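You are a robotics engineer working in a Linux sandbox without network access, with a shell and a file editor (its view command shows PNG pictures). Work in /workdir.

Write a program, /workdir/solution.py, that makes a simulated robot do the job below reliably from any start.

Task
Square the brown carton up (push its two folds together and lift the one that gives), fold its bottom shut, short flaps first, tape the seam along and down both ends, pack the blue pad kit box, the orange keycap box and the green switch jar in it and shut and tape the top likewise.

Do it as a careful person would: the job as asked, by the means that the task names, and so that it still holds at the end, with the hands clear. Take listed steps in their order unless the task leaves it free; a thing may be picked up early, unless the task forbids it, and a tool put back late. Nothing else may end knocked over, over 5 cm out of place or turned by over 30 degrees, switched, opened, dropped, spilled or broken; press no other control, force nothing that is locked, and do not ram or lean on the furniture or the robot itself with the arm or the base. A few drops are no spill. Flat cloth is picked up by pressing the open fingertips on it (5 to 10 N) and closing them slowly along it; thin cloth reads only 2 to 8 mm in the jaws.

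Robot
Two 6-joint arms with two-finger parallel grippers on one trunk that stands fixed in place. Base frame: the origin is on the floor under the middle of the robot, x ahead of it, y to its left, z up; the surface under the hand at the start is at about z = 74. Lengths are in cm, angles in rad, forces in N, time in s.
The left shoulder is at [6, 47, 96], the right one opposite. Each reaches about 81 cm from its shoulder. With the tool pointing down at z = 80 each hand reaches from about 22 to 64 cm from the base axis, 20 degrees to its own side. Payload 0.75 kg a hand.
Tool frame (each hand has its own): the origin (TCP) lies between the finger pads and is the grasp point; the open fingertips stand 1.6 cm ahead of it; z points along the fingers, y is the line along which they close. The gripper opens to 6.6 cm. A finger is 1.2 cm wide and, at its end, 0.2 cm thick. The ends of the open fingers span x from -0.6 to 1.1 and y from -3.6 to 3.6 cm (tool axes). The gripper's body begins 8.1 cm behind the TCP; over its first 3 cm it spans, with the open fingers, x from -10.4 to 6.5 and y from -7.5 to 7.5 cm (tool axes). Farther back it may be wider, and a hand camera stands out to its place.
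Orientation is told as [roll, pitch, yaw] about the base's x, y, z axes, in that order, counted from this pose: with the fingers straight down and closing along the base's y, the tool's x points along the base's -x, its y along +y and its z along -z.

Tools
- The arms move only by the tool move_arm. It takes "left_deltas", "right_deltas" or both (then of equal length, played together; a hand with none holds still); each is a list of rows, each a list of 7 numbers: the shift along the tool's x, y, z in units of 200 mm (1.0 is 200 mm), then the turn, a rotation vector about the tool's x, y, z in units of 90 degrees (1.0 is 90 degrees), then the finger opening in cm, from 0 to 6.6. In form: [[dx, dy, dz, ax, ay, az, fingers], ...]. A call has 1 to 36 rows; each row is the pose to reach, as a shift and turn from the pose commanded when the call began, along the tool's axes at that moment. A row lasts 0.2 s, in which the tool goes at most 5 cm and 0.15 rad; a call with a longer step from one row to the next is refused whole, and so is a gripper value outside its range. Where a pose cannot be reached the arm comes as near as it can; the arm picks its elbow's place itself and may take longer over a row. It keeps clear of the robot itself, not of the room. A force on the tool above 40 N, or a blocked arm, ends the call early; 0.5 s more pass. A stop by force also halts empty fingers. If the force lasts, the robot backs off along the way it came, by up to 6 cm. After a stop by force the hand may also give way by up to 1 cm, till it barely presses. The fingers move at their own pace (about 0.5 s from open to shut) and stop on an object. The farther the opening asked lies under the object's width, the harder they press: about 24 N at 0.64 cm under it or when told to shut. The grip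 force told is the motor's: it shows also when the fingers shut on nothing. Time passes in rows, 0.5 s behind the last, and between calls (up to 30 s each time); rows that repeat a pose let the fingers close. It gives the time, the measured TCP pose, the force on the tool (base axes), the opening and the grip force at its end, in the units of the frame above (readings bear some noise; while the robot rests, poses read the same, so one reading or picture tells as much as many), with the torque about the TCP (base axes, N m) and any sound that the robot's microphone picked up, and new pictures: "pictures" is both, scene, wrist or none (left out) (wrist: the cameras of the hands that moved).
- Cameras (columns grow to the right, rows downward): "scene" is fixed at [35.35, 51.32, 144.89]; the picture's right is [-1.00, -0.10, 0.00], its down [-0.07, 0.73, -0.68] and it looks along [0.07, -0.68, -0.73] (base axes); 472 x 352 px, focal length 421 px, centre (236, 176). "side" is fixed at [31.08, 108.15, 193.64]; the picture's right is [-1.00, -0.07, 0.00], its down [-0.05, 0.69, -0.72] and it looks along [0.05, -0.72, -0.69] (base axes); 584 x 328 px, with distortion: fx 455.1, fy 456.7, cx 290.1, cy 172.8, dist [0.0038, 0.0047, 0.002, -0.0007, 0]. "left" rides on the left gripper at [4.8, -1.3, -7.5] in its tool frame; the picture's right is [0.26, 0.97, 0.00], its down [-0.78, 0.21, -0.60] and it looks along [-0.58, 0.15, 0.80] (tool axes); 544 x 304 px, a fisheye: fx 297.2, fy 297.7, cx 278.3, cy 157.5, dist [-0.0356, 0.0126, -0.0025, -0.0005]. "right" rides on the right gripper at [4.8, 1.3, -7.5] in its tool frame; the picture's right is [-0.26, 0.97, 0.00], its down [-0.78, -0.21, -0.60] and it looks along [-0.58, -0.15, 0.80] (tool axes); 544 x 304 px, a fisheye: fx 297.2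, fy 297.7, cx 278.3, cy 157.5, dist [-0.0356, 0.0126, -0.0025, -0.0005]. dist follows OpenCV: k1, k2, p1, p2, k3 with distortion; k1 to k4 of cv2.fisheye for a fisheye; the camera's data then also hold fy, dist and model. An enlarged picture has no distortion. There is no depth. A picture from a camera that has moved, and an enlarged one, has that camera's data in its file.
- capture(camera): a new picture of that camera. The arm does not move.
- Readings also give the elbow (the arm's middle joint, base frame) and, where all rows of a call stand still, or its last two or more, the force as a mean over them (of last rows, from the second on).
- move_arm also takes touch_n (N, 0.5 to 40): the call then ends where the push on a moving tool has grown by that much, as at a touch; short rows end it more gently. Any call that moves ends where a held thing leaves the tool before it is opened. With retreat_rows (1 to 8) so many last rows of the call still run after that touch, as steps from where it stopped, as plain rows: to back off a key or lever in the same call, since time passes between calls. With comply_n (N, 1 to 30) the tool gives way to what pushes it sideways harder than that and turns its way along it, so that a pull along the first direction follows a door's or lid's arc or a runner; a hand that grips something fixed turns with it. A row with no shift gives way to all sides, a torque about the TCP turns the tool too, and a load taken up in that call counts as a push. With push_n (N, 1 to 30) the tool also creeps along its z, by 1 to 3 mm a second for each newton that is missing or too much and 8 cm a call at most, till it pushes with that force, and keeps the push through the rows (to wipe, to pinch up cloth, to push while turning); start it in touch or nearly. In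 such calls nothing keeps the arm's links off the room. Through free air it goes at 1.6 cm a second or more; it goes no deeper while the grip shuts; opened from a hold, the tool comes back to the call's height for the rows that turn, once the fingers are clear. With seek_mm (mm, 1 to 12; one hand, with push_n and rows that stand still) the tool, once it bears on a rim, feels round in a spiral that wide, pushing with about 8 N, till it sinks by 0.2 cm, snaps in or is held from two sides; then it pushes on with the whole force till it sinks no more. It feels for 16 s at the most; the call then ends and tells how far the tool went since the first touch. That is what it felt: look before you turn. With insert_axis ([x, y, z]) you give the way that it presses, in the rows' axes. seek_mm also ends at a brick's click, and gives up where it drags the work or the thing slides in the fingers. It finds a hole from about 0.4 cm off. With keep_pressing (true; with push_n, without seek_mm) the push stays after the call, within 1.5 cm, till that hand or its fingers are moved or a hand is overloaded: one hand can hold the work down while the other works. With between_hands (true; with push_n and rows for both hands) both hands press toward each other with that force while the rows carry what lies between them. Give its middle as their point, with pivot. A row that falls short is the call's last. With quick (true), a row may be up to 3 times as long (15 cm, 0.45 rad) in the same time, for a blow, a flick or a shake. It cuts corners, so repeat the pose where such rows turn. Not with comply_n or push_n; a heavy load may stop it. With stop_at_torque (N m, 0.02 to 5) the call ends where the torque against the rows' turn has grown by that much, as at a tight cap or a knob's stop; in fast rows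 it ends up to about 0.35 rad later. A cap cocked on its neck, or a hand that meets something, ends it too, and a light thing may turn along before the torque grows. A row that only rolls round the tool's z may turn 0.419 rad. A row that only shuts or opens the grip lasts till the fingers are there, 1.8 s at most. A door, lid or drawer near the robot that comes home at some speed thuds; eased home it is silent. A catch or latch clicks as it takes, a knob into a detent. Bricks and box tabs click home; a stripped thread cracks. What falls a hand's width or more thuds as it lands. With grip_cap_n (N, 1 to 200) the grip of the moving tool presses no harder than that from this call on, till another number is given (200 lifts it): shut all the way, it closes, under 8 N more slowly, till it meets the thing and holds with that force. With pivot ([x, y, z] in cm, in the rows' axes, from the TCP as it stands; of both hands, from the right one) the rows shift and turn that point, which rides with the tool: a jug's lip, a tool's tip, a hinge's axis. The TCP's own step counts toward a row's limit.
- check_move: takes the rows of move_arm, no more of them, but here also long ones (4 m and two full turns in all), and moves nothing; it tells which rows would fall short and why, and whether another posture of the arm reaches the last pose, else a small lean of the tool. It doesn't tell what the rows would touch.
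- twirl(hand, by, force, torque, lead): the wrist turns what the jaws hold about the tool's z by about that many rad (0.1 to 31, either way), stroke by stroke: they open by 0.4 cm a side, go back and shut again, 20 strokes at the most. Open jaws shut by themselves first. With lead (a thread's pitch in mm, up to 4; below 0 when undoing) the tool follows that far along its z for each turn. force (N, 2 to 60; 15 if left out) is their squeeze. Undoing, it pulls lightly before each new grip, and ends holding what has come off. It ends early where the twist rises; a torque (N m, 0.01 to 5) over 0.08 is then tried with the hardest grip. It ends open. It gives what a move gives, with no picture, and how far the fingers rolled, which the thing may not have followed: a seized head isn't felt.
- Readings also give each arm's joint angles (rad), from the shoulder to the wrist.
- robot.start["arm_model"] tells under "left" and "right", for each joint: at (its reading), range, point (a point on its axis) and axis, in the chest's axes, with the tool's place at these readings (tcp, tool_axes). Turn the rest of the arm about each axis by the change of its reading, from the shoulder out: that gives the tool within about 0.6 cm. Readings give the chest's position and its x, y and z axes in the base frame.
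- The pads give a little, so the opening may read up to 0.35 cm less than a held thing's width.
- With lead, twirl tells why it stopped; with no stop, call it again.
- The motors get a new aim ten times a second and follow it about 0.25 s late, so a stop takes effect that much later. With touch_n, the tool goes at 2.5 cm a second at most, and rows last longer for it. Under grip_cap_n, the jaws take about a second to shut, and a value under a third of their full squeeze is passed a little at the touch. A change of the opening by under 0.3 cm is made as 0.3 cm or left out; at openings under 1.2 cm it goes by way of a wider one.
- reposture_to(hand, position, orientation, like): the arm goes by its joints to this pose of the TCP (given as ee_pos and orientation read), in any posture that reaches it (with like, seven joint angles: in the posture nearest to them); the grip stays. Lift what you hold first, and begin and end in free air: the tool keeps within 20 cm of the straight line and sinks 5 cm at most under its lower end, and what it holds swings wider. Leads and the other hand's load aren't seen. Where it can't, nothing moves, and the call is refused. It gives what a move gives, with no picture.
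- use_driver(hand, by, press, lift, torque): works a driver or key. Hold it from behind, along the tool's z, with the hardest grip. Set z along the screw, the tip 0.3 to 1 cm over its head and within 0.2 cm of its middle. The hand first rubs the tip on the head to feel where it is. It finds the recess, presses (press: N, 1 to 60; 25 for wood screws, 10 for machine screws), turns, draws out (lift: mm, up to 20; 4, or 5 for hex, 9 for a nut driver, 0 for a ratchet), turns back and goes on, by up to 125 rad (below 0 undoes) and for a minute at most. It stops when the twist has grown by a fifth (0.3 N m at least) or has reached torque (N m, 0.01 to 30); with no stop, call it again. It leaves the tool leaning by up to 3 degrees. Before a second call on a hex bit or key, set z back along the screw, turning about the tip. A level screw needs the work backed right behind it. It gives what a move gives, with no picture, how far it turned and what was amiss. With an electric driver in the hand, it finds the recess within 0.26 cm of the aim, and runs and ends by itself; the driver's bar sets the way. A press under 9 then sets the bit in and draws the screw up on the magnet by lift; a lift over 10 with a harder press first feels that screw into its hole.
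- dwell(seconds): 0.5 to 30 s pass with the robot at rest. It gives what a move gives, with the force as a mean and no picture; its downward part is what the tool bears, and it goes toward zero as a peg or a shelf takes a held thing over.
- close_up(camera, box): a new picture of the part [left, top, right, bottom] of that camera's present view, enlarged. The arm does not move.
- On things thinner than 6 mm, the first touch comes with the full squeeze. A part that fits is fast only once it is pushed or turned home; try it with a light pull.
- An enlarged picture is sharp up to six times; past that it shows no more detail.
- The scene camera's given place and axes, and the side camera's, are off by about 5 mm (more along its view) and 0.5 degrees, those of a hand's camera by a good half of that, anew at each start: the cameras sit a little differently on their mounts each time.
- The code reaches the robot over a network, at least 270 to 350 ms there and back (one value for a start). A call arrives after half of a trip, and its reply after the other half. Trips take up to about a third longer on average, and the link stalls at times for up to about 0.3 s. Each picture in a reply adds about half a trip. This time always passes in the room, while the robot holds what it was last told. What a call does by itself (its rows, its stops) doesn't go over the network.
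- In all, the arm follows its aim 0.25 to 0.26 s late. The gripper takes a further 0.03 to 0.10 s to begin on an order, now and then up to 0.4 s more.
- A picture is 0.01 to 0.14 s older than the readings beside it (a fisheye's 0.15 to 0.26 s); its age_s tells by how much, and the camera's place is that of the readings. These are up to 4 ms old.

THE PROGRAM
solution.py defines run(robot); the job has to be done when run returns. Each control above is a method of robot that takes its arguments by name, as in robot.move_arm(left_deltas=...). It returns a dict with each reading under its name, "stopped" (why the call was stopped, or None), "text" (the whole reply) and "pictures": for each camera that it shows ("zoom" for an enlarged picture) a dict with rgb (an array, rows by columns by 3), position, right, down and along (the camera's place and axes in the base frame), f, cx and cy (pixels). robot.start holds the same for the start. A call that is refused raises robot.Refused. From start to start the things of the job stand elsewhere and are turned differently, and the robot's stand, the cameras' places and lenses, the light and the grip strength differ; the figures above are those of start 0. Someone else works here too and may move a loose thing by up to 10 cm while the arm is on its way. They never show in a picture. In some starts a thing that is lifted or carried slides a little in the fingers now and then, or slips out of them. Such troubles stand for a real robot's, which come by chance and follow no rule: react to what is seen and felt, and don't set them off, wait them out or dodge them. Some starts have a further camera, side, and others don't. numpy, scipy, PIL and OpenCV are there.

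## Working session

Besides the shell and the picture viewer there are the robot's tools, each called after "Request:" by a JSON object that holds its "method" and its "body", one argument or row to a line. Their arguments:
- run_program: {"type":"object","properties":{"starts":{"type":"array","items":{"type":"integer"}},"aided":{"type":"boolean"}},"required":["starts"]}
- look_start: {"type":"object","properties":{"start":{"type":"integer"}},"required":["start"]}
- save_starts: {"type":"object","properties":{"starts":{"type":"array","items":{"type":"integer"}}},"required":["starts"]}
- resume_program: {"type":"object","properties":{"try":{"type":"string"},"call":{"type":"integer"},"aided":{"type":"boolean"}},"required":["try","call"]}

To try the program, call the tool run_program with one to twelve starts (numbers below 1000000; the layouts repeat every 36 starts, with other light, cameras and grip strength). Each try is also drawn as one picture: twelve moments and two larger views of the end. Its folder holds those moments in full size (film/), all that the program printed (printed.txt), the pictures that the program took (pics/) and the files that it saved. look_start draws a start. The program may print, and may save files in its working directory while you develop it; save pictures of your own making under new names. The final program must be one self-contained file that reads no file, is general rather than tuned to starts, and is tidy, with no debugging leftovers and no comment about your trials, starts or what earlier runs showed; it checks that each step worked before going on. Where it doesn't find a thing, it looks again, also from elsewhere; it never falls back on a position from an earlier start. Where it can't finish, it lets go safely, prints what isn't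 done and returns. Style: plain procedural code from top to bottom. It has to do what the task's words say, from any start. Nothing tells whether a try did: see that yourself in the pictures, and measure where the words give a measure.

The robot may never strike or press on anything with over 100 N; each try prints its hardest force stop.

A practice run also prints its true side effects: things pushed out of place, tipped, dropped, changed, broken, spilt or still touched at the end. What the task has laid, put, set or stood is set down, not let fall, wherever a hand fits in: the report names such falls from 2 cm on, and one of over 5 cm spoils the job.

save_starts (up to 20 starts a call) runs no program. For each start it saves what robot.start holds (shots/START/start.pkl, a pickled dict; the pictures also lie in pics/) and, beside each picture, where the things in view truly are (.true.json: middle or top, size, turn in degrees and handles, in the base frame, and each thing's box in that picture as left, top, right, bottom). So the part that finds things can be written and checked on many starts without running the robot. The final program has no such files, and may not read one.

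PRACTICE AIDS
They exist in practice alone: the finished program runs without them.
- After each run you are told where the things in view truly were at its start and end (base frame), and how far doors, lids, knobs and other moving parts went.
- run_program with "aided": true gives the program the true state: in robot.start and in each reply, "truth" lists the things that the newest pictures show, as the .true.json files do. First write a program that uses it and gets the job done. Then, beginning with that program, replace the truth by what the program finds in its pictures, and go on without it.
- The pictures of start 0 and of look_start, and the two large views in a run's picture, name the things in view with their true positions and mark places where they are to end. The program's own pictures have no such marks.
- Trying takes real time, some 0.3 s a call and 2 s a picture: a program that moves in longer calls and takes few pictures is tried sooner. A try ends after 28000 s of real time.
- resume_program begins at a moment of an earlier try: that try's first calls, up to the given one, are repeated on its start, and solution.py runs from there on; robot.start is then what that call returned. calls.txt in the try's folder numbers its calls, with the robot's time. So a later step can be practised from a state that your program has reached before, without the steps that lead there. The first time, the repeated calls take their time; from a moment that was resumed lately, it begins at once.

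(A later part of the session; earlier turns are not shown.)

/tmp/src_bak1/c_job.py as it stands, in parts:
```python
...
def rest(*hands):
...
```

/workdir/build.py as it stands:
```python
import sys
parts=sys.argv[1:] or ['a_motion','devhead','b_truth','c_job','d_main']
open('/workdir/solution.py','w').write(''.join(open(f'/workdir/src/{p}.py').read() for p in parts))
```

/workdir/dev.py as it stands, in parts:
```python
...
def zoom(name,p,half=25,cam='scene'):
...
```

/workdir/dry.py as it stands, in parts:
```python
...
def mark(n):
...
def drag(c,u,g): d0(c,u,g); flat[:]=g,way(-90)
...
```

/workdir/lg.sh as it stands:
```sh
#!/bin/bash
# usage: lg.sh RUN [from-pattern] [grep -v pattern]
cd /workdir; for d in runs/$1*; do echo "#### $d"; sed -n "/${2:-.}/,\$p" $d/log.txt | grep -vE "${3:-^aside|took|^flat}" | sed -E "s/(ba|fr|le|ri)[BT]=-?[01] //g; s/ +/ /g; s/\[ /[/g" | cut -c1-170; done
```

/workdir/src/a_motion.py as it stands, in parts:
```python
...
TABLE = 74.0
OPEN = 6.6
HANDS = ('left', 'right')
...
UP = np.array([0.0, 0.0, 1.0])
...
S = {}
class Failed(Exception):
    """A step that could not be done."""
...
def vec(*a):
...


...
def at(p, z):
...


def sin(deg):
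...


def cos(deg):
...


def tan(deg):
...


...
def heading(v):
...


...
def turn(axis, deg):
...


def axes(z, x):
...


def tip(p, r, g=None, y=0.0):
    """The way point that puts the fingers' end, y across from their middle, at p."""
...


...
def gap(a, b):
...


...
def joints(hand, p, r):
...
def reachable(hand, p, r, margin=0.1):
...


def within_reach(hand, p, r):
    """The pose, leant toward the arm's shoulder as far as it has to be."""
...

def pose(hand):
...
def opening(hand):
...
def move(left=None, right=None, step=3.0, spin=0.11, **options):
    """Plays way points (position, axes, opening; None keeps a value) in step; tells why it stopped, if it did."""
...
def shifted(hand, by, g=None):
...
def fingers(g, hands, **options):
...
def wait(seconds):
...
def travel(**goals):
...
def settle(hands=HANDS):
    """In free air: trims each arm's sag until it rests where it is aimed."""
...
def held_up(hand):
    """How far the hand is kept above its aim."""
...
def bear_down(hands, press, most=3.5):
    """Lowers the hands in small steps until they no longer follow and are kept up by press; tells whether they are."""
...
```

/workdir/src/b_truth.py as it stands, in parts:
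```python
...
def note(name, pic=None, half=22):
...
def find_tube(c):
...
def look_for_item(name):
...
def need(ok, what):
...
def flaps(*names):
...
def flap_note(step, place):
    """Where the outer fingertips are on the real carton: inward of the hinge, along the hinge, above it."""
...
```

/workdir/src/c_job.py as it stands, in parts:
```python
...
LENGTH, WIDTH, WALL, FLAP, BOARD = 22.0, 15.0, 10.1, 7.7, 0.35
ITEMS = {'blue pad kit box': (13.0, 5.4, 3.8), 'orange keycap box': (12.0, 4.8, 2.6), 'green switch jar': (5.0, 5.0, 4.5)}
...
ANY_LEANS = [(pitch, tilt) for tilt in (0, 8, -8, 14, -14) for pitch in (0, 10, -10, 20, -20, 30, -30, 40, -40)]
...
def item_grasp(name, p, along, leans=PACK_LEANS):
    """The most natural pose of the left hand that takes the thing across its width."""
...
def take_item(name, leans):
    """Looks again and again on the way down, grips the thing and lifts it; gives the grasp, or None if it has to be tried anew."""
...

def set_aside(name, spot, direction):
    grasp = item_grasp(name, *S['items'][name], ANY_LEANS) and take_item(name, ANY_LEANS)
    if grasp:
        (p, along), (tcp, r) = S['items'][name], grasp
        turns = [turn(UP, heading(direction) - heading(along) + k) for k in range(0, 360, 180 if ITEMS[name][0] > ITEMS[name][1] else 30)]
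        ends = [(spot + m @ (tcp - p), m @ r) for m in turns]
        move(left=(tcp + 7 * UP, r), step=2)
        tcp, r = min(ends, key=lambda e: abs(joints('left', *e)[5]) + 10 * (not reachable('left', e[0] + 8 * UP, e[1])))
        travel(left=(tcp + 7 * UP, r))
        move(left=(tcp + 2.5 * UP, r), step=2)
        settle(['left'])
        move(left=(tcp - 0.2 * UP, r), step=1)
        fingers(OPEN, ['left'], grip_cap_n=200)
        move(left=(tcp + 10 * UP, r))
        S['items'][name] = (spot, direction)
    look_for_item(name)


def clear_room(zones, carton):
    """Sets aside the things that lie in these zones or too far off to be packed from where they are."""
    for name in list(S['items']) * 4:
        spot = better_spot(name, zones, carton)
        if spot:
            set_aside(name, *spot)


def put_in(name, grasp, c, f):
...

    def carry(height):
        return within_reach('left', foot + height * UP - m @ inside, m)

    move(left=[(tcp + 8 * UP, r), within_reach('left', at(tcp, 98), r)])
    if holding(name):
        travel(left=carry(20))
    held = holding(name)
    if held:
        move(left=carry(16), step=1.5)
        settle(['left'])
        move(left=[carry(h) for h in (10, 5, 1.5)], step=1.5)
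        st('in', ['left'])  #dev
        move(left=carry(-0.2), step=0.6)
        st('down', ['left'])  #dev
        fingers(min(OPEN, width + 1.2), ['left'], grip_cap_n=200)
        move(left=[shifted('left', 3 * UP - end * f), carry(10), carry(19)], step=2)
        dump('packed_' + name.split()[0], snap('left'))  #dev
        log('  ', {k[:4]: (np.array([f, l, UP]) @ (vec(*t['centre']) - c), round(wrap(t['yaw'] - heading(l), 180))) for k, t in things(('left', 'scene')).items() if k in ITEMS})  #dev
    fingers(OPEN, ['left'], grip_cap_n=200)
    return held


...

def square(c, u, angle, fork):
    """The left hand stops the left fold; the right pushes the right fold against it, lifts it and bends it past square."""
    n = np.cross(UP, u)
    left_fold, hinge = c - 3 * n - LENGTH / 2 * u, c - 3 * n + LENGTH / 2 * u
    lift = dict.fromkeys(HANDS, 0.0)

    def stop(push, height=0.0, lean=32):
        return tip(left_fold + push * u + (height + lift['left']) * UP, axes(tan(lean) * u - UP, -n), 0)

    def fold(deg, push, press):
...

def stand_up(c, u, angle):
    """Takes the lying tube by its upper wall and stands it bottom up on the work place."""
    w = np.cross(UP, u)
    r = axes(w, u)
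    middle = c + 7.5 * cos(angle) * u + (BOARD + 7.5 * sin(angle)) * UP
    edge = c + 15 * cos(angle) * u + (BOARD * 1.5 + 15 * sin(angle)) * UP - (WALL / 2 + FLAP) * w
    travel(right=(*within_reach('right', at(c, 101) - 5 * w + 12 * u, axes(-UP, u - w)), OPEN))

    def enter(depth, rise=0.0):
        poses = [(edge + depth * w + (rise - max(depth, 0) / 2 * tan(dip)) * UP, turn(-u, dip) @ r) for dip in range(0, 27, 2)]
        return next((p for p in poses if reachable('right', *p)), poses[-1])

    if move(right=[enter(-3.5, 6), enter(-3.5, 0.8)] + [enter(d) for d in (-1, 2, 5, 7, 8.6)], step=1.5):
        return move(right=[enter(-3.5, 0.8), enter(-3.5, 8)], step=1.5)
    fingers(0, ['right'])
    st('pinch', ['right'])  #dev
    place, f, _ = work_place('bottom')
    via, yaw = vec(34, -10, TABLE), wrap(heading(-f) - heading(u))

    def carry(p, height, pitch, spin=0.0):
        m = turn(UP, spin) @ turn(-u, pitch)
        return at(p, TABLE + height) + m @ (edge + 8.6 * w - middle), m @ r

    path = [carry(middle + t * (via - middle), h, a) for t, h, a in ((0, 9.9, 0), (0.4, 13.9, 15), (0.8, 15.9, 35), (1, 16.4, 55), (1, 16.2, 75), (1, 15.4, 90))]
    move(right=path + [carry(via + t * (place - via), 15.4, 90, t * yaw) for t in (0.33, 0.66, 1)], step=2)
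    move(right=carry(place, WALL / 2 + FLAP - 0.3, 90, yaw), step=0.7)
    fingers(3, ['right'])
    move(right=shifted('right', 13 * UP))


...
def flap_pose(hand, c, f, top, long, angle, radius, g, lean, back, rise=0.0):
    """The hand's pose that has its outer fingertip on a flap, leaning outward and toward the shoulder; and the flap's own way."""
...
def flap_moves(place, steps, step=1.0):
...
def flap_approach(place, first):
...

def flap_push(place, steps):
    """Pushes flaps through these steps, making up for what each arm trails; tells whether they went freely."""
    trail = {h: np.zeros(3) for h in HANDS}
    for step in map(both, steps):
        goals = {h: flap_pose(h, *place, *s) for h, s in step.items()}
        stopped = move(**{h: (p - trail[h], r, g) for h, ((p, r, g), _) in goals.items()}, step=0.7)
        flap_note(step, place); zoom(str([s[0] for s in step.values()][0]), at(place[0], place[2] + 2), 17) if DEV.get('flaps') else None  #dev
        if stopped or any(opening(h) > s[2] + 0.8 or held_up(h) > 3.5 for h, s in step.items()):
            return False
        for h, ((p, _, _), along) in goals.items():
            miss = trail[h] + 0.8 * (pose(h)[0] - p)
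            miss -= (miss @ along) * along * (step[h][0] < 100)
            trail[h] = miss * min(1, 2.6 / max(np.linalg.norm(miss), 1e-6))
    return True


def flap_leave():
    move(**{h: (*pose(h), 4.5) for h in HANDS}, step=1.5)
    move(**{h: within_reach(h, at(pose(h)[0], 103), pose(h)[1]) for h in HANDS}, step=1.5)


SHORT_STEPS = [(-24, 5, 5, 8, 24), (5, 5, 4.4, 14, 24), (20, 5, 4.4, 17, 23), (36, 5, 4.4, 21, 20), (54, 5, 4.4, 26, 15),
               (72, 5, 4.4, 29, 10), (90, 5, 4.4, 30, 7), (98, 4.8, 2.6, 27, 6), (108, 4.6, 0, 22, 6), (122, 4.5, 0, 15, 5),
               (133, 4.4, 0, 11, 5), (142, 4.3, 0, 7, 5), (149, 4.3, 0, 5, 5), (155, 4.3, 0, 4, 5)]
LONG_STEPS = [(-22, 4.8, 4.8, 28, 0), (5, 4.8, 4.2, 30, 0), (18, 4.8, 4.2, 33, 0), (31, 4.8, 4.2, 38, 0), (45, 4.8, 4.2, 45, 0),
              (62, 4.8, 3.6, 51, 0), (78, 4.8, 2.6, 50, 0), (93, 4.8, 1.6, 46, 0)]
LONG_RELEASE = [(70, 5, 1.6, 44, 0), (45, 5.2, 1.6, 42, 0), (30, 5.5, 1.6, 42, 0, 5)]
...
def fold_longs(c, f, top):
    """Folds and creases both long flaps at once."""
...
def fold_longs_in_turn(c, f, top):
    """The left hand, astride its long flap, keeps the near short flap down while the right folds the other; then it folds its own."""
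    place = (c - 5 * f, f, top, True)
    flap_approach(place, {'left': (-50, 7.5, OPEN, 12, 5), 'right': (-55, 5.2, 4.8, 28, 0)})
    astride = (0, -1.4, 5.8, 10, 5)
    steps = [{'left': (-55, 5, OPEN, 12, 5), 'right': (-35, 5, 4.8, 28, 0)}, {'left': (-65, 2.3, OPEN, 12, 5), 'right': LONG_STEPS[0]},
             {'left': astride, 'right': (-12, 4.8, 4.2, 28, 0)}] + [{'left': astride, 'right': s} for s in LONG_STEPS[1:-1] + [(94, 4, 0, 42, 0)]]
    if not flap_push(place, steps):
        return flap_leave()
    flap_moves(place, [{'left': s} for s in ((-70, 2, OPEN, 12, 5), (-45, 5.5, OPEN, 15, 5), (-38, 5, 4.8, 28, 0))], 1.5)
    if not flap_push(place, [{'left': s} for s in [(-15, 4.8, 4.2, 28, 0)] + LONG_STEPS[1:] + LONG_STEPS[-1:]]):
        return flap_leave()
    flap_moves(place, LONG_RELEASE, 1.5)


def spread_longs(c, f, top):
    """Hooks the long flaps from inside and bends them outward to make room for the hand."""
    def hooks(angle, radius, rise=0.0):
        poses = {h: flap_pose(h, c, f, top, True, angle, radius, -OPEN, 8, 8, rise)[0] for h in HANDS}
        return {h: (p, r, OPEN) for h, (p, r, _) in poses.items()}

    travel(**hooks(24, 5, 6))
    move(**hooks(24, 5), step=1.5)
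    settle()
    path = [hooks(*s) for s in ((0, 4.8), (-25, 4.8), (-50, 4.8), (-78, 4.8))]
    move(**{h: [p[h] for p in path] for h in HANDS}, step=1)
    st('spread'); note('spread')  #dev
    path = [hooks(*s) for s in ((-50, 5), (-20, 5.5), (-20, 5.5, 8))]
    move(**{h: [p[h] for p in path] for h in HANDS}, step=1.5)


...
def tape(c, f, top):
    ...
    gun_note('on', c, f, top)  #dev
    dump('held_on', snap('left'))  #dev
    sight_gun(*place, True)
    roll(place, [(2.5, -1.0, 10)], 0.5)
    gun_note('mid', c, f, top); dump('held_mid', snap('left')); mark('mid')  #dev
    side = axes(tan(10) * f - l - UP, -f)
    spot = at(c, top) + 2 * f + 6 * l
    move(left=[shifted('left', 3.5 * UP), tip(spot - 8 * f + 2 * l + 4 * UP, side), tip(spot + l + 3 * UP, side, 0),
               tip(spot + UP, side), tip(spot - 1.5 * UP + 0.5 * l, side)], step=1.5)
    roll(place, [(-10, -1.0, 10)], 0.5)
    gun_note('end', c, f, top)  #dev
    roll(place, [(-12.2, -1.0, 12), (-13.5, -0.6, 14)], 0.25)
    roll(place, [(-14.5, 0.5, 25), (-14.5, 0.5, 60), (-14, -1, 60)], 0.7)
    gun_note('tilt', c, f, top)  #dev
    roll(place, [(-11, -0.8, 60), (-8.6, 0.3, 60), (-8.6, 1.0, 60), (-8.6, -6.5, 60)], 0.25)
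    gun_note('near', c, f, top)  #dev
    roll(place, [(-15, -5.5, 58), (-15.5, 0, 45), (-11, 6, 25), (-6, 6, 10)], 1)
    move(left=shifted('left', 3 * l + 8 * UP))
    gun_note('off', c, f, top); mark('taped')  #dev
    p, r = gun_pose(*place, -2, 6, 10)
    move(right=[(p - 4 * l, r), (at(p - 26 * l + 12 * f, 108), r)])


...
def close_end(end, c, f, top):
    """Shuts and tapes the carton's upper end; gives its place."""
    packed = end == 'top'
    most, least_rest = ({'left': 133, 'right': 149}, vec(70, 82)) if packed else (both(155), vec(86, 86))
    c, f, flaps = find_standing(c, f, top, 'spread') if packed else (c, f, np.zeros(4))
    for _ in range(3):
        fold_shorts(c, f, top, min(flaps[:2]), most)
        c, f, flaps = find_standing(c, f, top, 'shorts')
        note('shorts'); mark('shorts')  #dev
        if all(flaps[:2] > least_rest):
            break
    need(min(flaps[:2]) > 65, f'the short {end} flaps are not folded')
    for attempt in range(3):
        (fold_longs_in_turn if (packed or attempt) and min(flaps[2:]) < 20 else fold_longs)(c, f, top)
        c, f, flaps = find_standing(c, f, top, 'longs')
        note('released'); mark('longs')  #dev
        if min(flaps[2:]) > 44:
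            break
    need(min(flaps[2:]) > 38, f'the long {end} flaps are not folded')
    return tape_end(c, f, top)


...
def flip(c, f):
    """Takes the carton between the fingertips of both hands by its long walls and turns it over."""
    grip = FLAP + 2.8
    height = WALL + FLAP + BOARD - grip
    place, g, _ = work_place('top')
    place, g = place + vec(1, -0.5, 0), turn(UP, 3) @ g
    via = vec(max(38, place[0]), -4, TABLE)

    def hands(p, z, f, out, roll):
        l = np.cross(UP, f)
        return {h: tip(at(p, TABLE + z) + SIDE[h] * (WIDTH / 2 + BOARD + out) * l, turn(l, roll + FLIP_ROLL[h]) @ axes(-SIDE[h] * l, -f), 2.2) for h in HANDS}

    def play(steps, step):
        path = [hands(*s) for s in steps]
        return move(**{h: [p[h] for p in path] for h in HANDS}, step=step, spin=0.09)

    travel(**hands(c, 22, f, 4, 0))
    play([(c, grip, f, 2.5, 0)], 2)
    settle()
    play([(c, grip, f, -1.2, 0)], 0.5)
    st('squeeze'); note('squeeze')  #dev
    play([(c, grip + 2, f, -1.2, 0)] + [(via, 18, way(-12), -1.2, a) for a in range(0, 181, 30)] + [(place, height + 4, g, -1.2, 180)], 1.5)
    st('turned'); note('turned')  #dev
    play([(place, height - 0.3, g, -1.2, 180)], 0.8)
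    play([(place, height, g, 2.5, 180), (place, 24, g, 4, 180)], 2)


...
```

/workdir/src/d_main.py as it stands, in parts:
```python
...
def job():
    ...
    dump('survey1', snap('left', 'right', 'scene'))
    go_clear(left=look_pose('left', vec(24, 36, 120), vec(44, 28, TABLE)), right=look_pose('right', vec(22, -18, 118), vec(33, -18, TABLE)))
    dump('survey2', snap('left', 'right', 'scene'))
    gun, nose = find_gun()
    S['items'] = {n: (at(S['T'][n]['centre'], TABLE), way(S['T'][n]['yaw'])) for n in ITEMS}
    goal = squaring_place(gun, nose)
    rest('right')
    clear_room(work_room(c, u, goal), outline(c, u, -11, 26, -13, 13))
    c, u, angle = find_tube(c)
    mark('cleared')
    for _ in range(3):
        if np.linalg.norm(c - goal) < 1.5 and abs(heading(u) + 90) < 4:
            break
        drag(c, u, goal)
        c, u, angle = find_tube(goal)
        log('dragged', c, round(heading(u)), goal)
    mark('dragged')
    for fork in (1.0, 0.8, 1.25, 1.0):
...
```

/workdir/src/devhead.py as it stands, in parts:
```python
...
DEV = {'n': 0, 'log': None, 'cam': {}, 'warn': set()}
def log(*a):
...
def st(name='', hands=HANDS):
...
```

```bash
cd /workdir && for s in 100 101 103 108 109; do ./lg.sh 064_start$s '== dragged' | sed -n '1,/== squared/p' | grep -v '^==' | sed -E 's/w=\[[^]]*\]//; s/ g=.*//' | cut -c1-130; done
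```

```text
#### runs/064_start100
lift [-0.29, 0.21]
 70 l p=[38.3 7.4 74.8] err=[0.7 0.5 0.1] F=[2. 0. 4.] o=0.0
 70 r p=[37.8 -22.7 89.7] err=[0.5 -0.8 0.3] F=[-3. -7. 2.] o=1.01
70: t=209 c=[40.8 -7.6 81.4] az=-91  leW=67 
 90 r p=[37.7 -16.4 89.7] err=[0.3 -1.2 -0.3] F=[-8. -14. 5.] o=4.42
90: t=213 c=[40.6 -4.3 82.1] az=-92  frB=2 leW=104 
 STOPPED 199 stopped in row 14 (right hand): the force on the tool passed its limit at 49 N (the readings are from after th
squared: t=239 c=[44.9 -10.2 81.5] az=-114  leW=73 
#### runs/064_start101
lift [-0.42, -0.03]
 70 l p=[37.8 10.5 74.5] err=[0.9 0.6 -0. ] F=[3. 2. 5.] o=0.0
 70 r p=[37.7 -19.3 89.5] err=[0.4 -0.4 0.4] F=[-5. -6. 0.] o=0.97
70: t=207 c=[40. -4.6 81.5] az=-91  leW=71 
 90 r p=[38.1 -13.4 89.5] err=[0.9 -1.3 -0.2] F=[-5. -13. 1.] o=4.43
90: t=212 c=[40.2 -2.4 82.5] az=-91  leW=112 
 STOPPED 198 stopped in row 15 (right hand): the force on the tool passed its limit at 48 N (the readings are from after th
squared: t=237 c=[39.8 -7.5 81.6] az=-92  leW=74 
#### runs/064_start103
lift [-0.12, -0.07]
 STOPPED 217 stopped in row 2 (right hand): the force on the tool passed its limit at 40 N (the readings are from after the
 70 l p=[37.6 2.8 75.2] err=[0.7 0.5 0.4] F=[1. 1. 5.] o=0.0
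 70 r p=[37.4 -27.5 89.5] err=[0.7 -0.9 0.4] F=[1. -6. 2.] o=1.01
70: t=249 c=[39.9 -12.3 81.4] az=-91  leW=69 
 90 r p=[37.3 -21.1 89.3] err=[0.6 -1.3 -0.4] F=[-8. -12. 2.] o=4.38
90: t=253 c=[39.8 -10.6 82.5] az=-92  leW=118 
 STOPPED 235 stopped in row 14 (right hand): the force on the tool passed its limit at 47 N (the readings are from after th
squared: t=278 c=[39.4 -14.6 81.8] az=-93  leW=80 
#### runs/064_start108
lift [0.25, 0.41]
 70 l p=[37.1 3.2 75.3] err=[0.6 0.5 0. ] F=[1. 0. 3.] o=0.0
 70 r p=[36.8 -26.7 89.5] err=[0.1 -0.5 -0.1] F=[-0. -4. -2.] o=0.97
70: t=245 c=[39.6 -11.8 81.6] az=-88  leW=71 
 90 r p=[37.2 -20.7 89.8] err=[0.5 -1.3 -0.4] F=[-7. -11. 1.] o=4.4
90: t=250 c=[39.9 -10.8 83.1] az=-88  leW=121 
squared: t=276 c=[40.3 -13.7 80.3] az=-93  leW=52 
#### runs/064_start109
lift [-0.06, -0.13]
 70 l p=[38.4 3.4 75. ] err=[0.8 0.6 0.1] F=[1. 1. 4.] o=0.0
 70 r p=[37.6 -26.6 89. ] err=[0.4 -0.6 -0. ] F=[-2. -4. -2.] o=0.96
70: t=250 c=[40.3 -11.7 81.3] az=-91  leW=69 
 90 r p=[37.8 -20.4 89.3] err=[0.5 -1.1 -0.3] F=[-7. -11. 1.] o=4.39
90: t=255 c=[40.4 -9.6 82.6] az=-92  leW=111 
squared: t=281 c=[43. -12.9 79.7] az=-88  leW=45 
```

```bash
cd /workdir && cp -r src /tmp/src_bak3 && python3 - <<'E'
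s=open('src/c_job.py').read()
a=s.index('def square(c, u, angle, fork):'); b=s.index('def stand_up(')
s=s[:a]+'''def fold_stop(c, u, push, height, lean=32, g=0.0):
    """The left hand's pose with its fingertips at the left fold."""
    n = np.cross(UP, u)
    r = axes(tan(lean) * u - UP, -n)
    return tip(c - 3 * n + (push - LENGTH / 2) * u + (height + g * sin(lean)) * UP, r, g, np.sign(r[2, 1]) * g / 2)


def right_fold(c, u, angle, push, press):
    return c - 3 * np.cross(UP, u) + (LENGTH / 2 + (WIDTH - press) * cos(angle) - push) * u + (BOARD + (WIDTH - press) * sin(angle)) * UP


def pop_open(c, u, fork, prop):
    """Pushes the two folds together and lifts the right one. Each hand's lower finger is a foot that sets how high the other meets the fold."""
    r = axes(-tan(29) * u - UP, -np.cross(UP, u))
    lift = dict.fromkeys(HANDS, 0.0)

    def stop(push, height, lean=32):
        return fold_stop(c, u, push, height + lift['left'], lean, prop)

    def forked(p):
        return tip(p + lift['right'] * UP, r, fork, np.sign(r[2, 1]) * (fork / 2 + 0.2))

    def edge(out, height):
        return forked(right_fold(c, u, 0, -out, 0) + (height + fork / 2 + 0.2 - BOARD) * UP)

    def lever(*steps):
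        """Gives the distance that is left between the hands."""
        move(left=[stop(min(p, 1.5), -0.2, np.clip(a - 10, 32, 43)) for a, p in steps], right=[forked(right_fold(c, u, a, p, a / 200)) for a, p in steps], step=0.7)
        return gap(pose('left'), pose('right'))[0]

    travel(left=stop(-2, 7), right=edge(2, 7))
    settle()
    move(left=stop(-2, 1.6), right=edge(2, 1.6), step=0.8)
    bear_down(HANDS, 0.42)
    table = {h: pose(h)[0][2] for h in HANDS}
    lift.update(left=table['left'] - stop(0, 0)[0][2], right=table['right'] - edge(0, 0)[0][2])
    log('lift', np.round(list(lift.values()), 2).tolist(), fork, prop)  #dev
    low = dict.fromkeys(HANDS, 0.15)
    move(left=stop(-2, 0.8), right=edge(2, 0.8))
    for out in (1.9, 1.6, 1.2, 0.8, 0.3, -0.3):
        move(left=stop(-out, low['left']), right=edge(out, low['right']), step=0.5)
        for h in HANDS:
            hover = pose(h)[0][2] - table[h]
            low[h] += 0.15 if hover < 0.03 and out > 0.5 else min(0.14 - hover, 0)
    log('hover', [round(pose(h)[0][2] - table[h], 2) for h in HANDS], 'span', round(gap(pose('left'), pose('right'))[0], 2))  #dev
    move(left=[stop(p, low['left'] - 0.1) for p in (0.7, 1.1, 1.4, 1.7)], step=0.3,
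         right=[edge(-0.9, low['right']), edge(-1.3, 1.7), edge(-1.9, 1.7), edge(-2.5, 1.7)])
    given = lever((14, 2.2)) - lever((22, 1.7), (35, 1.0))
    log('given', round(given, 2)); st('35'); note('35')  #dev
    if given > 0.8:
        lever((50, 0.5), (65, 0.3), (82, 0.3), (65, 0), (50, 0), (38, -0.3), (28, -1))
    else:
        lever((22, 1.2), (8, 1.0), (3, 0))
    move(left=shifted('left', -2 * u + 2 * UP), right=shifted('right', 3 * u + UP), step=0.8)


def bend_square(c, u, angle):
    """With the left fold stopped, the right hand goes astride the raised fold and bends the walls so far past square that they stay square."""
    r = axes(-tan(35) * u - UP, -np.cross(UP, u))

    def astride(deg, push=0.0, press=0.0):
        below = 4.5 * sin(35) - BOARD
        return tip(right_fold(c, u, deg, push, press) + (BOARD + below * tan(max(deg, 55) - 90)) * u - below * UP, r, 4.5, -np.sign(r[2, 1]) * 2.25)

    def clear(deg, push):
        return astride(deg, push)[0] + 0.7 * UP, r, 4.5

    travel(left=fold_stop(c, u, -2, 7), right=(clear(angle, -5)[0] + 4 * UP, r, 4.5))
    settle()
    move(left=fold_stop(c, u, -2, 1.6), right=clear(angle, -5), step=0.8)
    bear_down(['left'], 0.42)
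    lift = pose('left')[0][2] - fold_stop(c, u, 0, 0)[0][2]
    steps = np.linspace(angle, 90, 7)
    stopped = move(left=[fold_stop(c, u, 0.3, lift - 0.15, np.clip(a - 10, 32, 43)) for a in steps], right=[clear(a, 0.3) for a in steps], step=0.7)
    st('90', ['right']); note('90')  #dev
    if stopped or not bear_down(['right'], 0.5, 2.5):
        move(right=[clear(a, -1) for a in (80, 65, 50, 35)], step=1)
        move(left=shifted('left', -2 * u + 2 * UP), right=shifted('right', 4 * u + UP), step=1)
        return
    press = astride(90)[0][2] - S['aim']['right'][0][2]
    log('press', round(press, 2))  #dev
    move(right=astride(95, 0, press), step=0.7)
    move(left=[fold_stop(c, u, -6, 3, 43), fold_stop(c, u, -16, 18, 43)])
    move(right=[astride(a, 0, press - 0.4 * (a > 115)) for a in range(100, 137, 4)], step=0.8)
    st('136', ['right']); note('136')  #dev
    wait(4)
    move(right=[astride(a, 0, press - 0.8) for a in range(130, 89, -5)], step=0.6)
    move(right=[shifted('right', u + 1.5 * UP), shifted('right', 3 * u + 5 * UP)], step=0.8)


def square(c, u, goal):
    """Makes a square tube of the flat carton; gives its place, direction and angle."""
    feet = [(1.0, 0), (1.3, 0), (0.75, 0.3), (1.15, 0.3), (0.7, 0), (1.5, 0), (1.0, 0.5), (1.0, 0)]
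    angle = 2
    for _ in range(14):
        c, u, angle = find_tube(c)
        note('tube'); mark('tube')  #dev
        if 80 < angle < 104:
            return c, u, angle
        if angle >= 9:
            bend_square(c, u, angle)
        elif np.linalg.norm(c - goal) > 1.6 or abs(heading(u) + 90) > 4:
            drag(c, u, goal)
            c = goal
        elif feet:
            pop_open(c, u, *feet.pop(0))
    raise Failed('the carton is not squared up')


'''+s[b:]

s=s.replace('''    def carry(height):
        return within_reach('left', foot + height * UP - m @ inside, m)
''','''    def carry(height):
        return within_reach('left', foot + height * UP - end * np.clip(height - 1.2, 0, 2) * f - m @ inside, m)
''').replace("[carry(h) for h in (10, 5, 1.5)]","[carry(h) for h in (10, 3.2, 1.5)]")
s=s.replace("move(left=[shifted('left', 3 * UP - end * f), carry(10), carry(19)], step=2)","move(left=[shifted('left', 3 * UP - 1.2 * end * f), carry(10), carry(19)], step=2)")

a=s.index('def flap_push('); b=s.index('def flap_leave(')
s=s[:a]+'''def flap_push(place, steps):
    """Pushes flaps through these steps, making up for what each arm trails; tells whether they went freely."""
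    trail = {h: np.zeros(3) for h in HANDS}
    for step in map(both, steps):
        goals = {h: flap_pose(h, *place, *s) for h, s in step.items()}
        for _ in range(3):
            stopped = move(**{h: (p - trail[h], r, g) for h, ((p, r, g), _) in goals.items()}, step=0.7)
            flap_note(step, place); zoom(str([s[0] for s in step.values()][0]), at(place[0], place[2] + 2), 17) if DEV.get('flaps') else None  #dev
            if stopped or any(opening(h) > s[2] + 0.8 or held_up(h) > 3.5 for h, s in step.items()):
                return False
            behind = 0
            for h, ((p, _, _), along) in goals.items():
                miss = trail[h] + 0.8 * (pose(h)[0] - p)
                miss -= (miss @ along) * along * (step[h][0] < 100)
                miss *= min(1, 3 / max(np.linalg.norm(miss), 1e-6))
                behind = max(behind, np.linalg.norm(miss - trail[h]) * (step[h][0] < 60))
                trail[h] = miss
            if behind < 0.5:
                break
    return True


'''+s[b:]
s=s.replace('''LONG_STEPS = [(-22, 4.8, 4.8, 28, 0), (5, 4.8, 4.2, 30, 0), (18, 4.8, 4.2, 33, 0), (31, 4.8, 4.2, 38, 0), (45, 4.8, 4.2, 45, 0),
              (62, 4.8, 3.6, 51, 0), (78, 4.8, 2.6, 50, 0), (93, 4.8, 1.6, 46, 0)]''','''LONG_STEPS = [(-22, 5.2, 4.8, 28, 0), (5, 5.2, 4.2, 30, 0), (15, 5.2, 4.2, 32, 0), (25, 5.2, 4.2, 36, 0), (36, 5.2, 4.2, 40, 0),
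              (48, 5.1, 4.2, 46, 0), (62, 5, 3.6, 51, 0), (78, 4.8, 2.6, 50, 0), (93, 4.8, 1.6, 46, 0)]
LONG_HOLD = (94, 4, 0, 42, 0)''')
s=s.replace("LONG_STEPS[1:-1] + [(94, 4, 0, 42, 0)]]","LONG_STEPS[1:-1] + [LONG_HOLD]]")
s=s.replace('''def spread_longs(''','''def fold_last_long(c, f, top, hand, now):
    """The other hand presses its flap shut and so keeps the carton in place while this one folds the flap that still stands."""
    place, other = (c, f, top, True), HANDS[hand == 'left']
    first = (min(now - 22, -22), 5.2, 4.8, 28, 0)
    flap_approach(place, {hand: first, other: LONG_STEPS[2]})
    if not flap_push(place, [{other: s} for s in LONG_STEPS[4:-1] + [LONG_HOLD, (99, *LONG_HOLD[1:])]]):
        return flap_leave()
    if not flap_push(place, [{hand: s} for s in LONG_STEPS + LONG_STEPS[-1:]]):
        return flap_leave()
    flap_moves(place, LONG_RELEASE, 1.5)


def spread_longs(''')
s=s.replace('''    for attempt in range(3):
        (fold_longs_in_turn if (packed or attempt) and min(flaps[2:]) < 20 else fold_longs)(c, f, top)
''','''    for _ in range(3):
        if max(flaps[2:]) > 36:
            fold_last_long(c, f, top, HANDS[np.argmin(flaps[2:])], min(flaps[2:]))
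        elif packed or min(flaps[:2]) < 80:
            fold_longs_in_turn(c, f, top)
        else:
            fold_longs(c, f, top)
''').replace("if min(flaps[2:]) > 44:","if min(flaps[2:]) > 36:").replace("need(min(flaps[2:]) > 38,","need(min(flaps[2:]) > 33,")
s=s.replace("tip(spot - 1.5 * UP + 0.5 * l, side)], step=1.5)","tip(spot - 1.1 * UP + 0.4 * l, side)], step=1.5)")
s=s.replace("    move(left=shifted('left', 3 * l + 8 * UP))\n","    move(left=[shifted('left', -4 * side[:, 2]), shifted('left', 5 * l + 8 * UP)], step=1)\n")
s=s.replace("place, g = place + vec(1, -0.5, 0), turn(UP, 3) @ g","place, g = place + vec(-0.5, -0.3, 0), turn(UP, 2) @ g")
open('src/c_job.py','w').write(s)
s=open('src/d_main.py').read()
a=s.index("    c, u, angle = find_tube(c)\n    mark('cleared')"); b=s.index("    stand_up(c, u, angle)")
s=s[:a]+"    mark('cleared')\n    c, u, angle = square(c, u, goal)\n    rest('left')\n"+s[b:]
open('src/d_main.py','w').write(s)
E
cat dry.py | head -70
```

```text
import sys,os,json,glob; sys.path.insert(0,'/workdir'); os.chdir('/tmp')
import solution as M
from solution import *
DEV['log']=sys.stdout
n=int(sys.argv[1]) if len(sys.argv)>1 else 6
T={t['name']:t for f in glob.glob(f'/workdir/shots/{n}/pics/*.true.json') for t in json.load(open(f))['things']}
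class Fake:
    Refused=Exception
    start=pickle.load(open(f'/workdir/shots/{n}/start.pkl','rb'))
    def __getattr__(s,name):
        def f(**k):
            r=dict(S['reply']); r['stopped']=None; r['text']=''; r['truth']=[]
            for h in S['aim']:
                p,R=S['aim'][h]; r[h+'_ee_pos']=list(p); r[h+'_orientation']=list(Rot.from_matrix(R@DOWN_AXES.T).as_euler('xyz'))
            return r
        return f
for k in ('st','zoom','shot','gun_note','bear_down','sight_gun'): setattr(M,k,lambda *a,**k:True)
M.note=lambda n,*a: None
ST={}
l0=M.lead
def lead(h,p,r):
    ST.setdefault(h,[]).append(np.r_[joints(h,p,r),stretch(h,p,r)]); return l0(h,p,r)
M.lead=lead
def mark(n):
    print('--',n,*[f"| {h[0]} d{a[:,6].max():.1f} q3 {abs(a[:,3]).max():.2f} q4 {a[:,4].min():.2f}..{a[:,4].max():.2f} q5 {abs(a[:,5]).max():.2f}" for h,a in ((h,np.array(v)) for h,v in sorted(ST.items()))]); ST.clear()
M.mark=mark
M.holding=lambda n:True
M.flap_note=lambda *a:None
M.find_item=lambda n,*a:S['items'][n]
M.things=lambda *a:{}
M.need=lambda *a:None
M.flaps=lambda *a:[95]
M.box_truth=lambda T:[UP]*4
t=T['brown carton']; flat=[at(t['centre'],74),way(t['yaw'])]
M.snap=lambda *a:{}
M.dump=lambda *a:None
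M.find_flat=lambda c:(M.look_at(c+vec(0,-5,0),3),tuple(flat))[1]
d0=M.drag
def drag(c,u,g): d0(c,u,g); flat[:]=g,way(-90)
M.drag=drag
TH=[2,2,38,90,90,90]
M.find_tube=lambda c:(M.look_at(c+vec(0,-5,0),3),(*flat,TH.pop(0)))[1]
S['T']=T
S['edge']=EDGES[n]
M.find_standing=lambda c,f,top,n:(M.look_at(c,top-79),(c+OFF.pop() if n=='open' else c,f,vec(90,90,*([-33,-33] if n!='longs' else [52,52])) if n in('shorts','longs') else vec(90,90,90,90) if n=='taped' else np.zeros(4)))[1]
OFF=[0,vec(2,2,0)]*2
g=T.get('red tape gun') or dict(centre=[t['centre'][0]+2,t['centre'][1]-37,0],yaw=-10)
M.find_gun=lambda:(at(g['centre'],74),way(g['yaw']))
if __name__=='__main__': M.run(Fake())
```

```bash
cd /workdir && python3 - <<'E'
s=open('src/c_job.py').read()
a=s.index('def set_aside('); b=s.index('def clear_room(')
s=s[:a]+'''def set_aside(name, spot, direction):
    grasp = item_grasp(name, *S['items'][name], ANY_LEANS) and take_item(name, ANY_LEANS)
    if grasp:
        (p, along), (tcp, r) = S['items'][name], grasp
        turns = [turn(UP, heading(direction) - heading(along) + k) for k in range(0, 360, 180 if ITEMS[name][0] > ITEMS[name][1] else 30)]
        ends = [(spot + m @ (tcp - p), m @ r) for m in turns]
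        end, m = min(ends, key=lambda e: abs(joints('left', *e)[5]) + 10 * (not reachable('left', e[0] + 8 * UP, e[1])))
        if not (move(left=(tcp + 6 * UP, r), step=2) or travel(left=(end + 6 * UP, m)) or move(left=(end + 2.5 * UP, m), step=2)):
            settle(['left'])
            move(left=(end - 0.2 * UP, m), step=1)
        S['items'][name] = (at(pose('left')[0], TABLE), direction)
        fingers(OPEN, ['left'], grip_cap_n=200)
        move(left=shifted('left', 10 * UP))
    look_for_item(name)


'''+s[b:]
open('src/c_job.py','w').write(s)
E
python3 build.py && sed -i 's/^TH=.*/TH=[2,2,2,38,90,90,90]/' dry.py && python3 dry.py 6 2>&1 | grep -E 'LIMIT|FAILED|DONE|Error' | cut -c1-150; grep -B3 -A2 'left the tool' runs/064_start127/log.txt | head -8 | cut -c1-160
```

```text
  LIMIT 111 right ['body'] [31.9 -2.  89. ] [1.43, 0.73, 1.64, -1.52, 1.32, 0.77] 45.5
DONE
aside blue pad kit box [47.5 16.2 74. ] -5.7 (np.float32(2.0), array([44., 25., 74.]), array([1., 0., 0.]))
  took blue pad kit box l p=[47.3 15.9 77.5] err=[-0.2  0.1 -1.1] F=[ 8. -4. -8.] o=5.43 g=9.4
  TEXT 66 stopped in row 3 (left hand): the held thing left the tool; the commanded pose is now the measured one
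  STOPPED 66 stopped in row 3 (left hand): the held thing left the tool; the commanded pose is now the measured one
aside orange keycap box [57.3 15.6 74. ] -0.7 (np.float32(5.7937994), array([55., 27., 74.]), array([1., 0., 0.]))
moved orange keycap box 3.4 [57.3 15.6 74. ] (array([58.3, 24.7, 74. ]), array([-0.1,  1. ,  0. ]))
--
== squared call 360 t=422
```

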